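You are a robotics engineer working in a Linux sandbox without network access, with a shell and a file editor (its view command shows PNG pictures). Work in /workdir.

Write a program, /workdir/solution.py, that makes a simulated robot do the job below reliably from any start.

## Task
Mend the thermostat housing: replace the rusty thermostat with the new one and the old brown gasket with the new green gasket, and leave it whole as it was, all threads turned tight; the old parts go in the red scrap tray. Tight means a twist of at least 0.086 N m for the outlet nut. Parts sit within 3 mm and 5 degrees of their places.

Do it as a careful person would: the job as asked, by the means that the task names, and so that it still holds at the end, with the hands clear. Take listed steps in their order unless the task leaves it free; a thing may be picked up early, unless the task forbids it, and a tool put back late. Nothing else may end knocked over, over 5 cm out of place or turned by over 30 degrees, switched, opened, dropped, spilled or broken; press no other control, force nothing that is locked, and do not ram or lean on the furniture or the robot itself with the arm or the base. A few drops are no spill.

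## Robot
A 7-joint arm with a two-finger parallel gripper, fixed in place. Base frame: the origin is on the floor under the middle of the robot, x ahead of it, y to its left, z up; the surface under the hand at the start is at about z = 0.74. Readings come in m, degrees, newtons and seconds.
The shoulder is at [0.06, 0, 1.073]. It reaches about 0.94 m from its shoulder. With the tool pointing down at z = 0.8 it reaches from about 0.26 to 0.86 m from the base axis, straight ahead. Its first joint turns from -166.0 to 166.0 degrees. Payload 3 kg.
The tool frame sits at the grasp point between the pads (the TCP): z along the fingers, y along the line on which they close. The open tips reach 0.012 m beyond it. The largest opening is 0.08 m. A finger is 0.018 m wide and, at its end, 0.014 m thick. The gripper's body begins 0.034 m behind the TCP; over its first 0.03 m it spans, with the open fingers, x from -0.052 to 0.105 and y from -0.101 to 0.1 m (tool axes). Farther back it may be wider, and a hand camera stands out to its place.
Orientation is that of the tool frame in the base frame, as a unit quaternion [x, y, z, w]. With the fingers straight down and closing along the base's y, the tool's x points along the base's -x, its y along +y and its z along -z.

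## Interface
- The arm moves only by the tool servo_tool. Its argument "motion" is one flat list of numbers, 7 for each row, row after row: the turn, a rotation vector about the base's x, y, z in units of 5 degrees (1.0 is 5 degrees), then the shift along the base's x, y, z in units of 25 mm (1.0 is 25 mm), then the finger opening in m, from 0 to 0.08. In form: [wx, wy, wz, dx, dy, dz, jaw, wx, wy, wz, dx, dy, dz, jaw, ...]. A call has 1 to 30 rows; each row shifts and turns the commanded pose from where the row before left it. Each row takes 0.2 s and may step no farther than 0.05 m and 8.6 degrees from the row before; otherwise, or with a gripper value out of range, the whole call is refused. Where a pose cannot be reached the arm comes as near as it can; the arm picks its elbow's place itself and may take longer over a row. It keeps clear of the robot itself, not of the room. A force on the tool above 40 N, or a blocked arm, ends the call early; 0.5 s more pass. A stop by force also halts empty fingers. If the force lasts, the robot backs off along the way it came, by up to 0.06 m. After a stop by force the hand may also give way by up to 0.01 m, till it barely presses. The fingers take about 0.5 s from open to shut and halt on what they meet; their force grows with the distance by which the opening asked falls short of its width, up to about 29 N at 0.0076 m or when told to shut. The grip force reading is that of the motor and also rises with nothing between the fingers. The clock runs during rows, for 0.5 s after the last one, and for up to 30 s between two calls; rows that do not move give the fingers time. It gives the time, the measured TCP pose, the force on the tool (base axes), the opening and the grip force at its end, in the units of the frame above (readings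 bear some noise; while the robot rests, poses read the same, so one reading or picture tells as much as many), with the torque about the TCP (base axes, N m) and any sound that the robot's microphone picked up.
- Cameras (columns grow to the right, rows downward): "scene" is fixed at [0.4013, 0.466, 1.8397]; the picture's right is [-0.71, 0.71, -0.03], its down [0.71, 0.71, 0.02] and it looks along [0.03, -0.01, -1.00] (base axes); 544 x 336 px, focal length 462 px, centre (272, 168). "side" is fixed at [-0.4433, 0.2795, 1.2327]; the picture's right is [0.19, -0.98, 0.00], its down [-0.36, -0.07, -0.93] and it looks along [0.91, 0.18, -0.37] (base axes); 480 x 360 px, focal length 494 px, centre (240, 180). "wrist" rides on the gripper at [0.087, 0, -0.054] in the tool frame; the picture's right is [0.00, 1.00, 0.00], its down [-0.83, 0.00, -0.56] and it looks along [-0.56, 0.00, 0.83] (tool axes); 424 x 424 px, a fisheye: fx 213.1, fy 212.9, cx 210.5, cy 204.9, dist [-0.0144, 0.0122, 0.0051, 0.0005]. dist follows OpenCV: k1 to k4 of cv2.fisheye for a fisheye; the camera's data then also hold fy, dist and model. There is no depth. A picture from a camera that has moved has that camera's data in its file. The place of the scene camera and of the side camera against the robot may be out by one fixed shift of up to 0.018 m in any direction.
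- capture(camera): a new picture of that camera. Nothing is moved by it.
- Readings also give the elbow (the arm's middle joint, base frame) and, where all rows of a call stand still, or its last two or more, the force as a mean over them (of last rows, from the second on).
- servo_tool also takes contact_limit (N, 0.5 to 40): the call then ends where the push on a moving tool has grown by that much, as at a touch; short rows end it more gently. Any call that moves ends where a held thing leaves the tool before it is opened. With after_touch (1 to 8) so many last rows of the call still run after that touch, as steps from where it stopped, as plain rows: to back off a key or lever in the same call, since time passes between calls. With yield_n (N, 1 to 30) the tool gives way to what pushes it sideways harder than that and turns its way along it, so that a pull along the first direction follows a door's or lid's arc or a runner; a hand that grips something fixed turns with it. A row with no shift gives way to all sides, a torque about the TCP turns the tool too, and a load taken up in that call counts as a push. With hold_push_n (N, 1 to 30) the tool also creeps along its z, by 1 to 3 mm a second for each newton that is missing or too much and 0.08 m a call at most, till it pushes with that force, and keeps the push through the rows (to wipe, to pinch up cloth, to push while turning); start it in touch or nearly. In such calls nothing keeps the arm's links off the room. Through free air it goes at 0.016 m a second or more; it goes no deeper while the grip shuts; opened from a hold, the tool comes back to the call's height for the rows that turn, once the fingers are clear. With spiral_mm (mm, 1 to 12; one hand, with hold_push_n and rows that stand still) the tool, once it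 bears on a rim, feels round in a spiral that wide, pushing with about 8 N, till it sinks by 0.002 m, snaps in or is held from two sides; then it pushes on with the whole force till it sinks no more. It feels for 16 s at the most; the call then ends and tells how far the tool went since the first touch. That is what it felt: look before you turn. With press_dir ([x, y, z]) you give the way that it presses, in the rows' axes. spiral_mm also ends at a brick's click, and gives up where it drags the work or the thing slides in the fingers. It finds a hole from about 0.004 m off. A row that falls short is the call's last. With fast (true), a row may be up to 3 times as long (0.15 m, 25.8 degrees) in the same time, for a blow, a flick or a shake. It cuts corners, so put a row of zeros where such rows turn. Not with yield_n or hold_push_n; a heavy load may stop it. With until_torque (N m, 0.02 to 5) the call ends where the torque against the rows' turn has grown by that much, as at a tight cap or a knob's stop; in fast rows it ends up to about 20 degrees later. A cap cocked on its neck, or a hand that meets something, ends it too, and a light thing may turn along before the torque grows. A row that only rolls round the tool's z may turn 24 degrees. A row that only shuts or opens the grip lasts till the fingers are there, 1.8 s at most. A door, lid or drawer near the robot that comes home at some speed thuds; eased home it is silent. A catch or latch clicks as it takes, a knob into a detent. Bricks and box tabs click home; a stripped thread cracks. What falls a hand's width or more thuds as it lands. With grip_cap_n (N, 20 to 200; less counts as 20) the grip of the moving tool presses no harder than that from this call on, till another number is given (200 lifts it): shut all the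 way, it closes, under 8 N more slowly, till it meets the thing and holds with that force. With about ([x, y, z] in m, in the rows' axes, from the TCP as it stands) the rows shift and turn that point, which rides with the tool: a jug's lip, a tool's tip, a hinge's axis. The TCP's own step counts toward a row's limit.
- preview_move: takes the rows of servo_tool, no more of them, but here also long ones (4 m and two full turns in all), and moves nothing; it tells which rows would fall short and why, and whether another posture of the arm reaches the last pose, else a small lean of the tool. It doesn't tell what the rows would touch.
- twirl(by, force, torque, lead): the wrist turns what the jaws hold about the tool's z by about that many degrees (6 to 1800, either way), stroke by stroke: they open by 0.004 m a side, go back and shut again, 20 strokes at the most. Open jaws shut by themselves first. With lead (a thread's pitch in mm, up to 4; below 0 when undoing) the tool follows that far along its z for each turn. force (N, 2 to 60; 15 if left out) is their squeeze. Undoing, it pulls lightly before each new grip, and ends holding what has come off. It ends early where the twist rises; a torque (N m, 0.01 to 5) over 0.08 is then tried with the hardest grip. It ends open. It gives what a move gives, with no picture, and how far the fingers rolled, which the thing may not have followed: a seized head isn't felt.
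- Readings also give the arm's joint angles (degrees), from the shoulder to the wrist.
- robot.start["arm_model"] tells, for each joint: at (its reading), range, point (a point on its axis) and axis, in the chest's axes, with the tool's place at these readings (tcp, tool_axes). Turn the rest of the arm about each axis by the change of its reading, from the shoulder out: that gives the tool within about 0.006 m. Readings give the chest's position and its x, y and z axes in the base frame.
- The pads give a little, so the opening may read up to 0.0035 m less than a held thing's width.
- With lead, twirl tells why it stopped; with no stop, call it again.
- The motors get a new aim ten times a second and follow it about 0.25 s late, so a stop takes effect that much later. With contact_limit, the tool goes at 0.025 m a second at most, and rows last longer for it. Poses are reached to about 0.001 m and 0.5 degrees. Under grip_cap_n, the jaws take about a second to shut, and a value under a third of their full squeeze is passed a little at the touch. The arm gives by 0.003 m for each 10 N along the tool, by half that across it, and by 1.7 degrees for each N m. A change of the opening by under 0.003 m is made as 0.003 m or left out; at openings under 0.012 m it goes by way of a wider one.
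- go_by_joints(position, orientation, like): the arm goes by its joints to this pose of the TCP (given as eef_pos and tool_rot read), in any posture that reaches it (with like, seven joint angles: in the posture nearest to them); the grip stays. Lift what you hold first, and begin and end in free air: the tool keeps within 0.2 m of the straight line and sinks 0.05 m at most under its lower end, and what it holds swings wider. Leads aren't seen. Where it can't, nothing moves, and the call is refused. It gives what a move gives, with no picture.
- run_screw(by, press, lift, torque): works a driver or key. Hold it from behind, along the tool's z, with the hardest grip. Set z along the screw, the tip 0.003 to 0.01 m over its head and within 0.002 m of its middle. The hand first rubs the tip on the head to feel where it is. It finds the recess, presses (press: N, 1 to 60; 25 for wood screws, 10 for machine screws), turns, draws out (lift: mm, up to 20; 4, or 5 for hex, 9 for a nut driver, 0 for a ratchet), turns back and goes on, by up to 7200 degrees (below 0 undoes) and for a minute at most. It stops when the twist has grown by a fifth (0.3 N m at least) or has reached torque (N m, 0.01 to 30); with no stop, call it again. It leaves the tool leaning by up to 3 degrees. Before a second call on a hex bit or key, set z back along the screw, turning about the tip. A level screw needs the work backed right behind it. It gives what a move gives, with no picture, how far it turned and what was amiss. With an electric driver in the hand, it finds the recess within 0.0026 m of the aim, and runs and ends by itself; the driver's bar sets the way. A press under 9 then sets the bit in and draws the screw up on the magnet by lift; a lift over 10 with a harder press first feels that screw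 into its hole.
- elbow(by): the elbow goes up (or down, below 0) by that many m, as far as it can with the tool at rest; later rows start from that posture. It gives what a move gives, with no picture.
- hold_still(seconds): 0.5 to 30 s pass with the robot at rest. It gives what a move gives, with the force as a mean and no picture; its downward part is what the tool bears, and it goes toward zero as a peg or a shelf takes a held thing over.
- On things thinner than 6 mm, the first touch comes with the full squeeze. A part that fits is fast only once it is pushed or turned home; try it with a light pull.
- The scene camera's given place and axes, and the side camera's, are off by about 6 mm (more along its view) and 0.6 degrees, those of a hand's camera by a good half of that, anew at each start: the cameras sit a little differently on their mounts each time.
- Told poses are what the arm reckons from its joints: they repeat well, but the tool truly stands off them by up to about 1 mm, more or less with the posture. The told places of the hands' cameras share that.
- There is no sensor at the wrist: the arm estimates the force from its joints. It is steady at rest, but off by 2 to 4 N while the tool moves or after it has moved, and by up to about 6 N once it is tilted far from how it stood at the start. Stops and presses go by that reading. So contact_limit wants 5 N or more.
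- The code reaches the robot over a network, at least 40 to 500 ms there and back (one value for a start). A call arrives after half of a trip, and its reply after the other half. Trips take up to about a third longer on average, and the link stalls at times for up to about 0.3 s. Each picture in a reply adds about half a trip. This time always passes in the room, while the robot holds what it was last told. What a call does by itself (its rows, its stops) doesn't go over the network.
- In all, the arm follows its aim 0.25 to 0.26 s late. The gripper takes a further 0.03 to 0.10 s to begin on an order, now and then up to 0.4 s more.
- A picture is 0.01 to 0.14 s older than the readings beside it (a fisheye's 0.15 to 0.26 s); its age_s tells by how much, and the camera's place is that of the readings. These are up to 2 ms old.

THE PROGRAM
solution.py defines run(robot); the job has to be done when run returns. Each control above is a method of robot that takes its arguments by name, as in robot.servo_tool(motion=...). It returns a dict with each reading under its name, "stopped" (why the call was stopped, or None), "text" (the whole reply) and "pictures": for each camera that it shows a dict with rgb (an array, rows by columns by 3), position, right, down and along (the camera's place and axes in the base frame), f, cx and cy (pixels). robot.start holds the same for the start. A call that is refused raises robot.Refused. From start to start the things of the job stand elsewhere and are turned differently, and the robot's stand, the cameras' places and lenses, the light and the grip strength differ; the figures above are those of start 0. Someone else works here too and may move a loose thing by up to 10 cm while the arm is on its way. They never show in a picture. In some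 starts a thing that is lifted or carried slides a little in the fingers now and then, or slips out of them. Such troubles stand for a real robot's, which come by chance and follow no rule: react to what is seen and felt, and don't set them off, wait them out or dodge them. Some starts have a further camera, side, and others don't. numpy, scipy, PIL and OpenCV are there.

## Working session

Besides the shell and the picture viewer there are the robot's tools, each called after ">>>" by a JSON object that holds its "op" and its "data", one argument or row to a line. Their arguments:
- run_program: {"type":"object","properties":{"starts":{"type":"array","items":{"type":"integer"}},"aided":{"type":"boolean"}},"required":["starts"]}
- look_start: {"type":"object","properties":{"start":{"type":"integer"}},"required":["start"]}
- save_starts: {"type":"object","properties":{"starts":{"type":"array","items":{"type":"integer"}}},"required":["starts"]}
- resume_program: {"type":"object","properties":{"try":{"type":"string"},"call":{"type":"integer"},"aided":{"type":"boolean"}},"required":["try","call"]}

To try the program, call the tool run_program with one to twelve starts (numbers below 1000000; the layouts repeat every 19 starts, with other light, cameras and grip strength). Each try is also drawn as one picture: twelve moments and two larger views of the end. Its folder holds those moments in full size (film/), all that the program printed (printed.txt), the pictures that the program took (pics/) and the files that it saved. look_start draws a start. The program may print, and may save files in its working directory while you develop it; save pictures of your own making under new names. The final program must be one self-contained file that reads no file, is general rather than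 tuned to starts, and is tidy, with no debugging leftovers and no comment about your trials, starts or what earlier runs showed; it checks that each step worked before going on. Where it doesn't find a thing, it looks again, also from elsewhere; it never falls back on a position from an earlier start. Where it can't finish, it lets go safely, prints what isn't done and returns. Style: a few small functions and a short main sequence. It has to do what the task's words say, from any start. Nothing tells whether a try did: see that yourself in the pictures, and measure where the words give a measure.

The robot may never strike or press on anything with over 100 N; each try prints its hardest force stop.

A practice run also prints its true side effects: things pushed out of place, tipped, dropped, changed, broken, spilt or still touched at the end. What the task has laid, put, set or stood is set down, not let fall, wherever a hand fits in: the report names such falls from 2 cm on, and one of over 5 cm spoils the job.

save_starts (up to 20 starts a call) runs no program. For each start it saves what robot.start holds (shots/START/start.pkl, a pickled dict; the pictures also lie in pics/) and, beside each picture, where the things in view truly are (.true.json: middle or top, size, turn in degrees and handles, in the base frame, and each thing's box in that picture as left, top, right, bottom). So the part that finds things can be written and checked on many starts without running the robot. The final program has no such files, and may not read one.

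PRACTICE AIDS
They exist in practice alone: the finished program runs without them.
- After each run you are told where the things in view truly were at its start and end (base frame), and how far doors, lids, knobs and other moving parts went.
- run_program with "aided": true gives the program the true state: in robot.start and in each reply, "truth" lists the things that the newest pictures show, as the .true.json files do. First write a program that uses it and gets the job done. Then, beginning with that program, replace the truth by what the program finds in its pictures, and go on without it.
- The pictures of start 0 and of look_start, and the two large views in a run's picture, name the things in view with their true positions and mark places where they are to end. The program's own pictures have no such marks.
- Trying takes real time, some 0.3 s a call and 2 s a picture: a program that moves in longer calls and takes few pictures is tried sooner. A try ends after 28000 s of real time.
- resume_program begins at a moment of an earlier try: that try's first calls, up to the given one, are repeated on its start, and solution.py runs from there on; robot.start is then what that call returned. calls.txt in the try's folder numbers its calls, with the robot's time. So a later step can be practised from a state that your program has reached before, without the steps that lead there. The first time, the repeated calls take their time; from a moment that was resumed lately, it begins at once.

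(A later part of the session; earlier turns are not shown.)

>>> {"op": "run_program", "data": {
  "starts": [22,23,24,25,26,27,28,29,30,31,32,33],
  "aided": true
}}

```text
start 22: the program ran to its end; ended at 1612 s after 930 calls; force stops 0; side effects: none; picture: runs/024_start22/film.png
truly, at the start (base frame, m): new thermostat middle [0.489, 0.448, 0.765], turned 19.0 degrees; new green gasket middle [0.82, 0.154, 0.749], turned -150.0 degrees; water outlet middle [0.587, 0.516, 0.85], turned -45.0 degrees; outlet nut middle [0.55, 0.553, 0.829], turned -45.0 degrees; outlet nut middle [0.624, 0.479, 0.829], turned -45.0 degrees; old brown gasket middle [0.579, 0.509, 0.819], turned -45.0 degrees; red scrap tray inside top [0.382, 0.721, 0.744], turned -45.0 degrees
truly, at the end (base frame, m): new thermostat middle [0.588, 0.516, 0.805], turned 135.0 degrees; new green gasket middle [0.58, 0.508, 0.819], turned -44.0 degrees; water outlet middle [0.587, 0.516, 0.85], turned -45.0 degrees; outlet nut middle [0.55, 0.553, 0.829], turned -50.0 degrees; outlet nut middle [0.624, 0.479, 0.829], turned -48.0 degrees; rusty thermostat middle [0.365, 0.765, 0.769], turned -120.0 degrees; old brown gasket middle [0.404, 0.704, 0.753], turned 13.0 degrees; red scrap tray inside top [0.382, 0.721, 0.744], turned -45.0 degrees; red scrap tray middle [0.382, 0.721, 0.755], turned -45.0 degrees
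The thermostat and the gasket are replaced, both nuts are tight and the old parts lie in the tray.

start 23: the program ran to its end; ended at 1890 s after 1005 calls; force stops 0; side effects: none; picture: runs/024_start23/film.png
truly, at the start (base frame, m): new thermostat middle [0.747, 0.337, 0.765], turned -12.0 degrees; new green gasket middle [0.651, 0.241, 0.749], turned -86.0 degrees; water outlet middle [0.445, 0.516, 0.85], turned -45.0 degrees; outlet nut middle [0.409, 0.553, 0.829], turned -45.0 degrees; outlet nut middle [0.482, 0.479, 0.829], turned -45.0 degrees; old brown gasket middle [0.438, 0.509, 0.819], turned -45.0 degrees; red scrap tray inside top [0.24, 0.721, 0.744], turned -45.0 degrees
truly, at the end (base frame, m): new thermostat middle [0.445, 0.516, 0.805], turned 135.0 degrees; new green gasket middle [0.439, 0.508, 0.819], turned -45.0 degrees; water outlet middle [0.446, 0.516, 0.85], turned -45.0 degrees; outlet nut middle [0.409, 0.553, 0.829], turned 129.0 degrees; outlet nut middle [0.482, 0.479, 0.829], turned 150.0 degrees; rusty thermostat middle [0.287, 0.675, 0.769], turned -150.0 degrees; old brown gasket middle [0.21, 0.752, 0.753], turned 30.0 degrees; red scrap tray inside top [0.24, 0.722, 0.744], turned -45.0 degrees; red scrap tray middle [0.24, 0.722, 0.755], turned -45.0 degrees
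The thermostat and the gasket are replaced, both nuts are tight and the old parts lie in the tray.

start 24: the program ran to its end; ended at 1172 s after 573 calls; force stops 0; side effects: none; picture: runs/024_start24/film.png
truly, at the start (base frame, m): new thermostat middle [0.546, 0.48, 0.765], turned 52.0 degrees; new green gasket middle [0.726, 0.389, 0.749], turned 180.0 degrees; water outlet middle [0.41, 0.552, 0.85], turned -45.0 degrees; outlet nut middle [0.373, 0.588, 0.829], turned -45.0 degrees; outlet nut middle [0.447, 0.515, 0.829], turned -45.0 degrees; old brown gasket middle [0.403, 0.544, 0.819], turned -45.0 degrees; red scrap tray inside top [0.205, 0.757, 0.744], turned -45.0 degrees
truly, at the end (base frame, m): new thermostat middle [0.579, 0.606, 0.764], turned -177.0 degrees; new green gasket middle [0.726, 0.389, 0.749], turned 180.0 degrees; water outlet middle [0.254, 0.452, 0.777], turned 32.0 degrees; outlet nut middle [0.155, 0.523, 0.746], turned -31.0 degrees; outlet nut middle [0.378, 0.418, 0.746], turned 43.0 degrees; rusty thermostat middle [0.148, 0.763, 0.769], turned 169.0 degrees; old brown gasket middle [0.235, 0.73, 0.753], turned 10.0 degrees; red scrap tray inside top [0.205, 0.757, 0.744], turned -45.0 degrees; leaflet middle [0.56, 0.757, 0.873], turned -29.0 degrees; thermostat rest middle [0.516, 0.389, 0.756], turned -45.0 degrees; red scrap tray middle [0.205, 0.757, 0.755], turned -45.0 degrees
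Stopped: the new thermostat was not found. Not done: fit the new thermostat; fit the new gasket; fit the water outlet; fit and tighten the left nut; fit and tighten the right nut; leave the old gasket in the tray; leave the rusty thermostat in the tray

start 25: the program ran to its end; ended at 1720 s after 1031 calls; force stops 0; side effects: none; picture: runs/024_start25/film.png
truly, at the start (base frame, m): new thermostat middle [0.655, 0.535, 0.765], turned -138.0 degrees; new green gasket middle [0.578, 0.189, 0.749], turned 114.0 degrees; water outlet middle [0.445, 0.516, 0.85], turned -45.0 degrees; outlet nut middle [0.409, 0.553, 0.829], turned -45.0 degrees; outlet nut middle [0.482, 0.479, 0.829], turned -45.0 degrees; old brown gasket middle [0.438, 0.509, 0.819], turned -45.0 degrees; red scrap tray inside top [0.24, 0.721, 0.744], turned -45.0 degrees; red scrap tray middle [0.24, 0.721, 0.755], turned -45.0 degrees
truly, at the end (base frame, m): new thermostat middle [0.445, 0.516, 0.805], turned -44.0 degrees; new green gasket middle [0.438, 0.509, 0.819], turned -45.0 degrees; water outlet middle [0.445, 0.516, 0.85], turned -45.0 degrees; outlet nut middle [0.409, 0.553, 0.829], turned 11.0 degrees; outlet nut middle [0.482, 0.479, 0.829], turned 12.0 degrees; rusty thermostat middle [0.288, 0.675, 0.769], turned 0.0 degrees; old brown gasket middle [0.209, 0.753, 0.753], turned 30.0 degrees; red scrap tray inside top [0.241, 0.722, 0.744], turned -45.0 degrees; red scrap tray middle [0.241, 0.722, 0.755], turned -45.0 degrees; leaflet middle [0.64, 0.812, 0.873], turned -47.0 degrees
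The thermostat and the gasket are replaced, both nuts are tight and the old parts lie in the tray.

start 26: the program ran to its end; ended at 1699 s after 1041 calls; force stops 0; side effects: stat gasket old was dropped, not set down; picture: runs/024_start26/film.png
truly, at the start (base frame, m): new thermostat middle [0.668, -0.318, 0.765], turned -97.0 degrees; new green gasket middle [0.673, -0.154, 0.749], turned 154.0 degrees; water outlet middle [0.58, 0.0, 0.85], turned -90.0 degrees; outlet nut middle [0.58, 0.052, 0.829], turned -90.0 degrees; outlet nut middle [0.58, -0.052, 0.829], turned -90.0 degrees; old brown gasket middle [0.569, 0.0, 0.819], turned -90.0 degrees; red scrap tray inside top [0.58, 0.29, 0.744], turned -90.0 degrees
truly, at the end (base frame, m): new thermostat middle [0.58, 0.0, 0.805], turned -90.0 degrees; new green gasket middle [0.57, -0.001, 0.819], turned -90.0 degrees; water outlet middle [0.579, 0.0, 0.85], turned -90.0 degrees; outlet nut middle [0.58, 0.052, 0.829], turned 26.0 degrees; outlet nut middle [0.58, -0.052, 0.829], turned 27.0 degrees; rusty thermostat middle [0.575, 0.256, 0.77], turned -159.0 degrees; old brown gasket middle [0.633, 0.064, 0.758], turned -15.0 degrees; red scrap tray inside top [0.58, 0.292, 0.744], turned -90.0 degrees; leaflet middle [0.875, -0.085, 0.873], turned -87.0 degrees; red scrap tray middle [0.58, 0.292, 0.755], turned -90.0 degrees; thermostat rest middle [0.54, -0.19, 0.756], turned -90.0 degrees
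Stopped: the old gasket lies where the hand cannot take it. Not done: leave the old gasket in the tray; leave the rusty thermostat in the tray

start 27: the program ran to its end; ended at 1314 s after 813 calls; force stops 0; side effects: none; picture: runs/024_start27/film.png
truly, at the start (base frame, m): new thermostat middle [0.645, -0.177, 0.765], turned -118.0 degrees; new green gasket middle [0.417, -0.301, 0.749], turned 104.0 degrees; water outlet middle [0.58, 0.0, 0.85], turned -90.0 degrees; outlet nut middle [0.58, 0.052, 0.829], turned -90.0 degrees; outlet nut middle [0.58, -0.052, 0.829], turned -90.0 degrees; old brown gasket middle [0.569, 0.0, 0.819], turned -90.0 degrees; red scrap tray inside top [0.58, 0.29, 0.744], turned -90.0 degrees; thermostat rest middle [0.54, -0.19, 0.756], turned -90.0 degrees
truly, at the end (base frame, m): new thermostat middle [0.58, 0.0, 0.805], turned 90.0 degrees; new green gasket middle [0.509, -0.149, 0.769], turned -146.0 degrees; water outlet middle [0.474, 0.136, 0.783], turned -23.0 degrees; outlet nut middle [0.502, 0.171, 0.746], turned -54.0 degrees; outlet nut middle [0.594, -0.141, 0.746], turned -39.0 degrees; rusty thermostat middle [0.58, 0.223, 0.769], turned -120.0 degrees; old brown gasket middle [0.581, 0.334, 0.753], turned -30.0 degrees; red scrap tray inside top [0.58, 0.29, 0.744], turned -90.0 degrees; thermostat rest middle [0.541, -0.19, 0.756], turned -90.0 degrees
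Stopped: the fingers missed the new gasket. Not done: fit the new gasket; fit the water outlet; fit and tighten the left nut; fit and tighten the right nut; leave the old gasket in the tray; leave the rusty thermostat in the tray

start 28: the program ran to its end; ended at 2028 s after 1066 calls; force stops 0; side effects: none; picture: runs/024_start28/film.png
truly, at the start (base frame, m): new thermostat middle [0.508, 0.559, 0.765], turned -94.0 degrees; new green gasket middle [0.735, 0.152, 0.749], turned -3.0 degrees; water outlet middle [0.516, 0.445, 0.85], turned -45.0 degrees; outlet nut middle [0.479, 0.482, 0.829], turned -45.0 degrees; old brown gasket middle [0.509, 0.438, 0.819], turned -45.0 degrees; red scrap tray inside top [0.311, 0.651, 0.744], turned -45.0 degrees
truly, at the end (base frame, m): new thermostat middle [0.516, 0.445, 0.805], turned -45.0 degrees; new green gasket middle [0.509, 0.439, 0.819], turned -45.0 degrees; water outlet middle [0.517, 0.446, 0.85], turned -45.0 degrees; outlet nut middle [0.479, 0.482, 0.829], turned 8.0 degrees; outlet nut middle [0.553, 0.409, 0.829], turned 129.0 degrees; rusty thermostat middle [0.316, 0.615, 0.767], turned -127.0 degrees; old brown gasket middle [0.28, 0.684, 0.753], turned 30.0 degrees; red scrap tray inside top [0.311, 0.652, 0.744], turned -45.0 degrees; leaflet middle [0.778, 0.553, 0.873], turned -53.0 degrees; thermostat rest middle [0.622, 0.283, 0.756], turned -45.0 degrees
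Stopped: the arm fell short of its goal. Not done: leave the old gasket in the tray; leave the rusty thermostat in the tray

start 29: the program ran to its end; ended at 852 s after 401 calls; force stops 0; side effects: none; picture: runs/024_start29/film.png
truly, at the start (base frame, m): new thermostat middle [0.34, 0.558, 0.765], turned -129.0 degrees; new green gasket middle [0.657, 0.222, 0.749], turned 77.0 degrees; water outlet middle [0.445, 0.516, 0.85], turned -45.0 degrees; outlet nut middle [0.409, 0.553, 0.829], turned -45.0 degrees; outlet nut middle [0.482, 0.479, 0.829], turned -45.0 degrees; old brown gasket middle [0.438, 0.509, 0.819], turned -45.0 degrees; red scrap tray inside top [0.24, 0.721, 0.744], turned -45.0 degrees; thermostat rest middle [0.552, 0.354, 0.756], turned -45.0 degrees
truly, at the end (base frame, m): new thermostat middle [0.34, 0.558, 0.766], turned -129.0 degrees; new green gasket middle [0.657, 0.222, 0.749], turned 77.0 degrees; water outlet middle [0.322, 0.389, 0.767], turned -57.0 degrees; outlet nut middle [0.205, 0.456, 0.746], turned 107.0 degrees; outlet nut middle [0.39, 0.318, 0.746], turned 0.0 degrees; rusty thermostat middle [0.445, 0.516, 0.805], turned -45.0 degrees; old brown gasket middle [0.405, 0.551, 0.806], turned -3.0 degrees; red scrap tray inside top [0.24, 0.721, 0.744], turned -45.0 degrees; leaflet middle [0.691, 0.589, 0.873], turned -50.0 degrees; thermostat rest middle [0.552, 0.354, 0.756], turned -45.0 degrees; red scrap tray middle [0.24, 0.721, 0.755], turned -45.0 degrees
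Stopped: the old gasket was not found. Not done: take out the old gasket; take out the rusty thermostat; fit the new thermostat; fit the new gasket; fit the water outlet; fit and tighten the left nut; fit and tighten the right nut; leave the old gasket in the tray; leave the rusty thermostat in the tray

start 30: the program ran to its end; ended at 736 s after 383 calls; force stops 0; side effects: none; picture: runs/024_start30/film.png
truly, at the start (base frame, m): new thermostat middle [0.628, 0.39, 0.765], turned 45.0 degrees; new green gasket middle [0.719, 0.253, 0.749], turned 147.0 degrees; water outlet middle [0.445, 0.516, 0.85], turned -45.0 degrees; outlet nut middle [0.409, 0.553, 0.829], turned -45.0 degrees; outlet nut middle [0.482, 0.479, 0.829], turned -45.0 degrees; old brown gasket middle [0.438, 0.509, 0.819], turned -45.0 degrees; red scrap tray inside top [0.24, 0.721, 0.744], turned -45.0 degrees
truly, at the end (base frame, m): new thermostat middle [0.628, 0.39, 0.765], turned 45.0 degrees; new green gasket middle [0.719, 0.253, 0.749], turned 147.0 degrees; water outlet middle [0.359, 0.389, 0.767], turned -11.0 degrees; outlet nut middle [0.19, 0.489, 0.746], turned -30.0 degrees; outlet nut middle [0.467, 0.372, 0.748], turned 12.0 degrees; rusty thermostat middle [0.445, 0.516, 0.805], turned -45.0 degrees; old brown gasket middle [0.383, 0.507, 0.782], turned -59.0 degrees; red scrap tray inside top [0.24, 0.721, 0.744], turned -45.0 degrees; thermostat rest middle [0.552, 0.353, 0.756], turned -45.0 degrees; red scrap tray middle [0.24, 0.721, 0.755], turned -45.0 degrees
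Stopped: the water outlet was not found. Not done: take off the water outlet; take out the old gasket; take out the rusty thermostat; fit the new thermostat; fit the new gasket; fit the water outlet; fit and tighten the left nut; fit and tighten the right nut; leave the old gasket in the tray; leave the rusty thermostat in the tray

start 31: the program ran to its end; ended at 564 s after 256 calls; force stops 0; side effects: stat nut on the floor; picture: runs/024_start31/film.png
truly, at the start (base frame, m): new thermostat middle [0.644, 0.265, 0.765], turned -162.0 degrees; new green gasket middle [0.541, -0.271, 0.749], turned -23.0 degrees; water outlet middle [0.63, 0.15, 0.85], turned -90.0 degrees; outlet nut middle [0.63, 0.202, 0.829], turned -90.0 degrees; outlet nut middle [0.63, 0.098, 0.829], turned -90.0 degrees; old brown gasket middle [0.619, 0.15, 0.819], turned -90.0 degrees; red scrap tray inside top [0.63, 0.44, 0.744], turned -90.0 degrees; thermostat rest middle [0.59, -0.04, 0.756], turned -90.0 degrees
truly, at the end (base frame, m): new thermostat middle [0.644, 0.265, 0.765], turned -162.0 degrees; new green gasket middle [0.541, -0.271, 0.749], turned -23.0 degrees; water outlet middle [0.63, 0.15, 0.85], turned -90.0 degrees; outlet nut middle [1.566, -0.149, 0.006], turned -133.0 degrees; outlet nut middle [0.63, 0.098, 0.829], turned -90.0 degrees; rusty thermostat middle [0.63, 0.15, 0.805], turned -90.0 degrees; old brown gasket middle [0.619, 0.15, 0.819], turned -90.0 degrees; red scrap tray inside top [0.63, 0.44, 0.744], turned -90.0 degrees; thermostat rest middle [0.59, -0.04, 0.756], turned -90.0 degrees; leaflet middle [0.879, 0.021, 0.873], turned -77.0 degrees; red scrap tray middle [0.63, 0.44, 0.755], turned -90.0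 degrees
Stopped: the left nut was not found. Not done: take off the left nut; take off the right nut; take off the water outlet; take out the old gasket; take out the rusty thermostat; fit the new thermostat; fit the new gasket; fit the water outlet; fit and tighten the left nut; fit and tighten the right nut; leave the old gasket in the tray; leave the rusty thermostat in the tray

start 32: the program ran to its end; ended at 1698 s after 1063 calls; force stops 1, the hardest at 40 N; side effects: none; picture: runs/024_start32/film.png
truly, at the start (base frame, m): new thermostat middle [0.598, 0.478, 0.765], turned 88.0 degrees; new green gasket middle [0.671, 0.303, 0.749], turned 42.0 degrees; water outlet middle [0.445, 0.516, 0.85], turned -45.0 degrees; outlet nut middle [0.409, 0.553, 0.829], turned -45.0 degrees; outlet nut middle [0.482, 0.479, 0.829], turned -45.0 degrees; old brown gasket middle [0.438, 0.509, 0.819], turned -45.0 degrees; red scrap tray inside top [0.24, 0.721, 0.744], turned -45.0 degrees
truly, at the end (base frame, m): new thermostat middle [0.445, 0.516, 0.805], turned 135.0 degrees; new green gasket middle [0.437, 0.508, 0.819], turned -45.0 degrees; water outlet middle [0.445, 0.516, 0.85], turned -45.0 degrees; outlet nut middle [0.409, 0.553, 0.829], turned -42.0 degrees; outlet nut middle [0.408, 0.298, 0.746], turned -137.0 degrees; rusty thermostat middle [0.287, 0.675, 0.769], turned -150.0 degrees; old brown gasket middle [0.209, 0.752, 0.753], turned 29.0 degrees; red scrap tray inside top [0.24, 0.721, 0.744], turned -45.0 degrees; thermostat rest middle [0.551, 0.353, 0.756], turned -45.0 degrees
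Stopped: the arm fell short of its goal. Not done: fit and tighten the right nut; leave the old gasket in the tray; leave the rusty thermostat in the tray

start 33: the program ran to its end; ended at 1810 s after 1119 calls; force stops 0; side effects: none; picture: runs/024_start33/film.png
truly, at the start (base frame, m): new thermostat middle [0.636, 0.485, 0.765], turned -63.0 degrees; new green gasket middle [0.76, 0.32, 0.749], turned -107.0 degrees; water outlet middle [0.481, 0.552, 0.85], turned -45.0 degrees; outlet nut middle [0.444, 0.588, 0.829], turned -45.0 degrees; outlet nut middle [0.518, 0.515, 0.829], turned -45.0 degrees; old brown gasket middle [0.473, 0.544, 0.819], turned -45.0 degrees; red scrap tray inside top [0.276, 0.757, 0.744], turned -45.0 degrees
truly, at the end (base frame, m): new thermostat middle [0.481, 0.552, 0.805], turned -45.0 degrees; new green gasket middle [0.474, 0.544, 0.819], turned -45.0 degrees; water outlet middle [0.481, 0.551, 0.85], turned -45.0 degrees; outlet nut middle [0.444, 0.588, 0.829], turned 70.0 degrees; outlet nut middle [0.518, 0.515, 0.829], turned 130.0 degrees; rusty thermostat middle [0.332, 0.747, 0.769], turned -91.0 degrees; old brown gasket middle [0.245, 0.788, 0.753], turned 30.0 degrees; red scrap tray inside top [0.276, 0.757, 0.744], turned -45.0 degrees; red scrap tray middle [0.276, 0.757, 0.755], turned -45.0 degrees; leaflet middle [0.561, 0.8, 0.873], turned -49.0 degrees
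The thermostat and the gasket are replaced, both nuts are tight and the old parts lie in the tray.
```

```bash
cd /workdir; wc -l src/*; cat src/a_geom.py src/b_vision.py
```

```text
  126 src/a_geom.py
  242 src/b_vision.py
  125 src/c_shapes.py
  150 src/d_arm.py
  357 src/e_bench.py
  563 src/f_job.py
 1563 total
import contextlib
import itertools

import cv2
import numpy as np
from scipy import ndimage
from scipy.spatial import ConvexHull, cKDTree
from scipy.spatial.transform import Rotation as Rot

MM = 0.001
UP = np.array([0.0, 0.0, 1.0])


# ---------------------------------------------------------------- geometry

def frame(xyz=(0, 0, 0), yaw=0.0, pitch=0.0, spin=0.0):
    """A pose (4 x 4): turned by yaw about z, by pitch about the new y and by spin about the new z."""
    pose = np.eye(4)
    pose[:3, :3] = Rot.from_euler('ZYZ', [yaw, pitch, spin], degrees=True).as_matrix()
    pose[:3, 3] = xyz
    return pose


def nudged(pose, by):
    """The pose shifted by by[:3] and turned about its own origin by by[3:] (degrees), in outer axes."""
    out = pose.copy()
    out[:3, :3] = cv2.Rodrigues(np.radians(by[3:6]))[0] @ pose[:3, :3]
    out[:3, 3] += by[:3]
    return out


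def moved(pose, shift):
    out = pose.copy()
    out[:3, 3] += shift
    return out


def raised(pose, height):
    return moved(pose, height * UP)


def inverse(pose):
    out = np.eye(4)
    out[:3, :3], out[:3, 3] = pose[:3, :3].T, -pose[:3, 3] @ pose[:3, :3]
    return out


def apply(pose, points):
    return np.asarray(points) @ pose[:3, :3].T + pose[:3, 3]


def unit(vectors):
    return vectors / np.maximum(np.linalg.norm(vectors, axis=-1, keepdims=True), 1e-12)


def bearing(vector):
    return np.degrees(np.arctan2(vector[1], vector[0]))


def heading(degrees):
    return np.array([np.cos(np.radians(degrees)), np.sin(np.radians(degrees)), 0.0])


def wrap(angle, period=360.0):
    return (angle + period / 2) % period - period / 2


def tilt(pose):
    return np.degrees(np.arccos(np.clip(pose[2, 2], -1, 1)))


def apart(one, other):
    """The distance between the origins of two poses."""
    return np.linalg.norm(one[:3, 3] - other[:3, 3])


def lathe(*profile, at=(0, 0), sides=32):
    """Points on circles, each given as (radius, height) in mm."""
    turn = np.arange(sides) * 2 * np.pi / sides
    return MM * np.vstack([np.c_[at[0] + r * np.cos(turn), at[1] + r * np.sin(turn), np.full(sides, z)]
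                           for r, z in profile])


def box(xs, ys, zs):
    return MM * np.array([(x, y, z) for x in xs for y in ys for z in zs], float)


class Solid:
    """A convex body, given by points that span it."""

    def __init__(self, *points):
        self.points = np.vstack(points)
        flat = np.linalg.matrix_rank(self.points - self.points[0], tol=1e-7) < 3
        self.planes = None if flat else np.unique(ConvexHull(self.points).equations.round(6), axis=0)
        self.middle = (self.points.min(axis=0) + self.points.max(axis=0)) / 2
        self.radius = np.linalg.norm(self.points - self.middle, axis=1).max()

    def distance(self, points):
        """How far outside the body each point lies (a lower bound near its corners)."""
        return (points @ self.planes[:, :3].T + self.planes[:, 3]).max(axis=1)

    def entry(self, eye, points):
        """Where the ray from the eye through each point enters the body, as a share of the way to that point."""
        if self.planes is None:
            return np.full(len(points), np.inf)
        start = self.planes[:, :3] @ eye + self.planes[:, 3] + 0.05 * MM
        slope = (points - eye) @ self.planes[:, :3].T
        where = -start / np.where(np.abs(slope) < 1e-12, 1e-12, slope)
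        enter = np.where(slope < 0, where, 0).max(axis=1)
        return np.where(enter < np.where(slope >= 0, where, np.inf).min(axis=1), enter, np.inf)

    def rim(self, eye, spacing):
        """Points round the body's outline as seen from the eye, and the way it runs at each."""
        look = unit(self.middle - eye)
        across = unit(np.cross(look, np.eye(3)[np.abs(look).argmin()]))
        rays = self.points - eye
        flat = np.c_[rays @ across, rays @ np.cross(look, across)] / np.maximum(rays @ look, 1e-4)[:, None]
        corners = self.points[cv2.convexHull(flat.astype(np.float32), returnPoints=False)[:, 0]]
        sides = np.roll(corners, -1, axis=0) - corners
        sights = unit(corners - eye)
        ends = np.r_[0, np.cumsum(np.linalg.norm(np.roll(sights, -1, axis=0) - sights, axis=1))]
        count = max(int(ends[-1] / spacing), 8)
        marks = (np.arange(count) + 0.5) * ends[-1] / count
        side = np.searchsorted(ends, marks) - 1
        points = corners[side] + sides[side] * ((marks - ends[side]) / np.diff(ends)[side])[:, None]
        return points, unit(sides[side])


# ---------------------------------------------------------------- pictures

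class View:
    """A picture with its camera. Colours are held as shares of the table's colour."""

    def __init__(self, picture, mount=np.zeros(6), hand=None, gap=0.0):
        rgb = picture['rgb'].astype(np.float32)
        self.colour = rgb / table_colour(rgb)
        self.told = np.eye(4)
        self.told[:3, :3] = Rot.from_matrix(np.c_[picture['right'], picture['down'], picture['along']]).as_matrix()
        self.told[:3, 3] = picture['position']
        self.focal = np.array([picture['f'], picture.get('fy', picture['f'])])
        self.centre = np.array([picture['cx'], picture['cy']])
        self.dist = np.array(picture['dist'], float) if picture.get('model') == 'fisheye' else None
        self.pose = self.mounted(mount)
        self.hand, self.gap = hand, gap
        self.fingers = [] if hand is None else fingers(hand, gap, FINGER_SHADOW)
        red, green, blue = np.moveaxis(cv2.GaussianBlur(self.colour, (0, 0), 1.0), 2, 0)
        light = (red + green + blue) / 3 + 0.01
        self.tones = light, (blue - red) / light, (green - red) / light
        grid = np.dstack(np.meshgrid(np.arange(light.shape[1]), np.arange(light.shape[0])))
        self.open = self.shows(grid) & ~self.covered(self.fingers)

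    def mounted(self, mount):
        return self.told @ nudged(np.eye(4), mount)

    def pixels(self, points):
        """Where points given in the camera's frame show in the picture."""
        if self.dist is None:
            return self.centre + self.focal * points[:, :2] / np.maximum(points[:, 2:], 1e-6)
        radius = np.maximum(np.hypot(points[:, 0], points[:, 1]), 1e-12)
        angle = np.minimum(np.arctan2(radius, points[:, 2]), 1.6)
        bent = angle * np.polyval([*self.dist[::-1], 1.0], angle ** 2)
        return self.centre + self.focal * points[:, :2] * (bent / radius)[:, None]

    def project(self, points):
        return self.pixels(apply(inverse(self.pose), points))

    def on_level(self, pixel, height):
        """The point at that height which shows at this pixel."""
        flat = (np.asarray(pixel, float) - self.centre) / self.focal
        if self.dist is not None:
            flat = cv2.fisheye.undistortPoints(flat[None, None], np.eye(3), self.dist)[0, 0]
        ray = self.pose[:3, :3] @ [*flat, 1.0]
        return self.pose[:3, 3] + ray * (height - self.pose[2, 3]) / min(ray[2], -1e-3)

    def shows(self, pixels):
        """Whether pixels lie in the picture, inside the lens's circle and clear of the hand's body."""
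        inside = ((pixels > 3) & (pixels < np.array(self.colour.shape[1::-1]) - 4)).all(axis=-1)
        if self.dist is None:
            return inside
        across, down = np.moveaxis(pixels - self.centre, -1, 0)
        return inside & (np.hypot(across, down) < 218) & (down < 146 - across ** 2 / 900)

    def blocked(self, points, screens):
        """For each point, the share of the way from the camera at which one of the placed solids is first met."""
        first = np.full(len(points), np.inf)
        for body, pose in screens:
            local = inverse(pose)
            first = np.minimum(first, body.entry(apply(local, self.pose[:3, 3]), apply(local, points)))
        return first

    def covered(self, screens):
        """The pixels that show these placed solids, and a narrow border round them."""
        mask = np.zeros(self.colour.shape[:2], np.uint8)
        for body, pose in screens:
            rim, _ = body.rim(apply(inverse(pose), self.pose[:3, 3]), 0.02)
            cv2.fillPoly(mask, [np.rint(self.project(apply(pose, rim))).astype(np.int32)], 1)
        return cv2.dilate(mask, np.ones((5, 5))) > 0

    def sample(self, pixels):
        spots = pixels.reshape(-1, 2).T[::-1]
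        layers = [ndimage.map_coordinates(self.colour[..., i], spots, order=1, mode='nearest') for i in range(3)]
        return np.stack(layers, axis=-1).reshape(*pixels.shape[:-1], 3)

    def mask(self, test):
        """The pixels whose brightness, blueness and greenness (both against red) pass the test."""
        return test(*self.tones) & self.open


def table_colour(rgb):
    """The colour of the lit table, whose tint is the commonest among the bright and faintly warm ones."""
    pixels = cv2.blur(rgb, (5, 5))[::3, ::3].reshape(-1, 3) + 1
    tint = np.log(pixels[:, [0, 2]] / pixels[:, 1:2])
    near = (pixels.sum(axis=1) > 180) & (np.abs(tint[:, 0]) < 0.2) & (np.abs(tint[:, 1] + 0.22) < 0.25)
    if near.sum() < 100:
        return np.percentile(pixels, 75, axis=0)
    for _ in range(3):
        off = np.linalg.norm(tint - np.median(tint[near], axis=0), axis=1)
        near &= off <= np.percentile(off[near], 70)
    return np.percentile(pixels[near], 70, axis=0)


class Outline:
    """Solids whose common outline shows as a step in `shade`, a mix of red, green and blue that is higher inside.

    Solids without a shade show no useful edge; they only hide others.
    """

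    def __init__(self, shade, *solids):
        self.shade, self.solids = shade, solids


def edge_points(view, shape, to_camera, screens):
    """Points on a shape's outlines: in its frame, in the picture, their outward normals and shades.

    Only those that show are given; the last value counts the hidden ones too.
    """
    eye = inverse(to_camera)[:3, 3]
    found = []
    for outline in shape:
        if outline.shade is None:
            continue
        for solid in outline.solids:
            rim, way = solid.rim(eye, 2.5 / view.focal[0])
            keep = np.ones(len(rim), bool)
            for other in shape:
                for body in other.solids:
                    if body is not solid:
                        keep &= body.entry(eye, rim) > (9 if other is outline else 0.99)
            found.append(np.c_[rim, way, np.tile(outline.shade, (len(rim), 1))][keep])
    points, ways, shades = np.hsplit(np.vstack(found), 3)
    seen = apply(to_camera, points)
    pixels = view.pixels(seen)
    way = unit(view.pixels(apply(to_camera, points + 1e-5 * ways)) - pixels)
    shown = view.shows(pixels) & (view.blocked(apply(view.pose, seen), screens) > 0.97)
    return points[shown], pixels[shown], np.c_[way[:, 1], -way[:, 0]][shown], shades[shown], len(shown)


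def find_edges(view, pixels, normals, shades, reach):
    """How far outward of each pixel the step in shade lies, and how far that finding can be trusted (0 to 1)."""
    offsets = np.arange(-reach - 3, reach + 3.1, 0.5)
    line = (view.sample(pixels[:, None] + offsets[:, None] * normals[:, None]) * shades[:, None]).sum(axis=2)
    slope = -7 * ndimage.gaussian_filter1d(line, 1.6, axis=1, order=1)[:, 5:-5]
    offsets = offsets[5:-5]
    peak = np.zeros(slope.shape, bool)
    peak[:, 1:-1] = (slope[:, 1:-1] >= slope[:, :-2]) & (slope[:, 1:-1] > slope[:, 2:])
    most = np.where(peak, slope * np.exp(-0.5 * (offsets / reach) ** 2), -9).argmax(axis=1).clip(1, len(offsets) - 2)
    rows = np.arange(len(most))
    left, top, right = slope[rows, most - 1], slope[rows, most], slope[rows, most + 1]
    fine = (0.25 * (left - right) / np.minimum(left - 2 * top + right, -1e-9)).clip(-0.25, 0.25)
    return offsets[most] + fine, np.where(peak[rows, most], (top - 0.08) / 0.2, 0).clip(0, 1)


def fit_edges(sights, spread, reaches=(8, 5, 3, 2, 2)):
    """Find the numbers that lay shapes on their edges in pictures.

    A sight is (view, shape, function from the numbers to the shape's pose in the camera, screens).
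    `spread` tells how far from zero each number is likely to be. Returns the numbers and the match:
    the share of the visible outline that lies on an edge.
    """
    spread = np.asarray(spread, float)
    free = np.flatnonzero(spread)
    numbers = np.zeros(len(spread))
    for reach in reaches:
        marks, trust, whole = [], [], 0
        for view, shape, place, screens in sights:
            points, pixels, normals, shades, count = edge_points(view, shape, place(numbers), screens)
            offset, sure = find_edges(view, pixels, normals, shades, reach)
            marks.append((view, place, points, pixels + offset[:, None] * normals, normals))
            trust.extend(sure)
            whole += count

        def misses(trial):
            return np.concatenate([((view.pixels(apply(place(trial), points)) - edges) * normals).sum(axis=1)
                                   for view, place, points, edges, normals in marks])

        miss = misses(numbers)
        slopes = 1e3 * np.stack([misses(numbers + 1e-3 * np.diag(spread)[i]) - miss for i in free], axis=1)
        step = np.zeros(len(free))
        for width in np.geomspace(reach, max(reach / 4, 0.8), 5):
            weight = trust / (1 + ((miss + slopes @ step) / width) ** 2) ** 2 / max(reach / 2, 1) ** 2
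            step = -np.linalg.solve(slopes.T @ (slopes * weight[:, None]) + np.eye(len(free)),
                                    slopes.T @ (weight * miss) + numbers[free] / spread[free])
        numbers[free] += step * spread[free]
    return numbers, (trust * np.exp(-0.5 * (miss + slopes @ step) ** 2)).sum() / max(len(miss) + 3, 0.6 * whole)


def track(shape, pose, views, spread, screens=(), reaches=(8, 5, 3, 2, 2), axes=None):
    """Move a pose onto the shape's edges in the views, by about `spread` (mm along and degrees about the axes).

    Returns the match and the new pose.
    """
    axes = frame(pose[:3, 3]) if axes is None else axes
    local = inverse(axes) @ pose
    sights = [(view, shape, lambda by, seen=inverse(view.pose) @ axes: seen @ nudged(np.eye(4), by) @ local,
               [*view.fingers, *screens]) for view in views]
    by, match = fit_edges(sights, np.multiply(spread, [MM, MM, MM, 1, 1, 1]), reaches)
    return match, axes @ nudged(np.eye(4), by) @ local


def best(matches):
    return max(matches, key=lambda entry: entry[0])


def colour_share(thing, pose, view):
    """How much of what the view would show of the thing in that pose has the thing's colour."""
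    area = view.covered([(solid, pose) for solid in thing.bulk]) & view.open
    return (view.mask(thing.colour) & area).sum() / (area.sum() + 20)


def blobs(thing, view, level, screens):
    """The middles of patches that could be the thing by colour and size, with and without the known things."""
    mask = cv2.morphologyEx(view.mask(thing.colour).astype(np.uint8), cv2.MORPH_CLOSE, np.ones((3, 3)))
    found = []
    for pixels in (mask * ~view.covered(screens), mask):
        _, _, stats, middles = cv2.connectedComponentsWithStats(pixels)
        for (_, _, width, height, area), middle in zip(stats[1:], middles[1:]):
            size = thing.radius * view.focal[0] / np.linalg.norm(view.on_level(middle, level) - view.pose[:3, 3])
            fits = area > max(0.12 * size ** 2, 5) and 0.5 * size < max(width, height) < 5 * size
            if fits and all(np.linalg.norm(middle - other) > 0.3 * size for other in found):
                found.append(middle)
    return found


def guesses(thing, view, pixel, level, yaw=0.0):
    """For each way in which the thing can lie on that level, the pose near the pixel that suits the picture best."""
    centre = view.on_level(pixel, level + thing.middle[2])
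    size = thing.radius * view.focal[0] / np.linalg.norm(centre - view.pose[:3, 3])
    blur = max(0.05 * size, 1.0)
    smooth = cv2.GaussianBlur(view.colour, (0, 0), blur)
    slopes = -3 * blur * np.stack([np.gradient(smooth, axis=1), np.gradient(smooth, axis=0)], axis=-1)
    steps = np.arange(-0.6 * size, 0.6 * size, 1.3 * blur)
    shifts = np.dstack(np.meshgrid(steps, steps)).reshape(-1, 2)
    for poses in thing.lies:
        top = (0.0, None)
        for turned in poses:
            pose = frame(yaw=yaw) @ turned
            height = level + apply(pose, thing.middle)[2]
            pose[:3, 3] += view.on_level(pixel, height) - apply(pose, thing.middle)
            _, pixels, normals, shades, _ = edge_points(view, thing.shape, inverse(view.pose) @ pose, view.fingers)
            some = slice(None, None, len(pixels) // 60 + 1)
            spots = np.rint(pixels[some, None] + shifts).astype(int).clip(0, np.array(smooth.shape[1::-1]) - 1)
            steps_up = np.einsum('psca,pc,pa->ps', slopes[spots[..., 1], spots[..., 0]], shades[some], normals[some])
            score = steps_up.clip(0, 0.5).sum(axis=0) / (len(spots) + 5)
            if score.max() > top[0]:
                pose[:3, 3] += view.on_level(pixel + shifts[score.argmax()], height) - apply(pose, thing.middle)
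                top = (score.max(), pose)
        if top[0] > 0.1:
            yield top[1]
```

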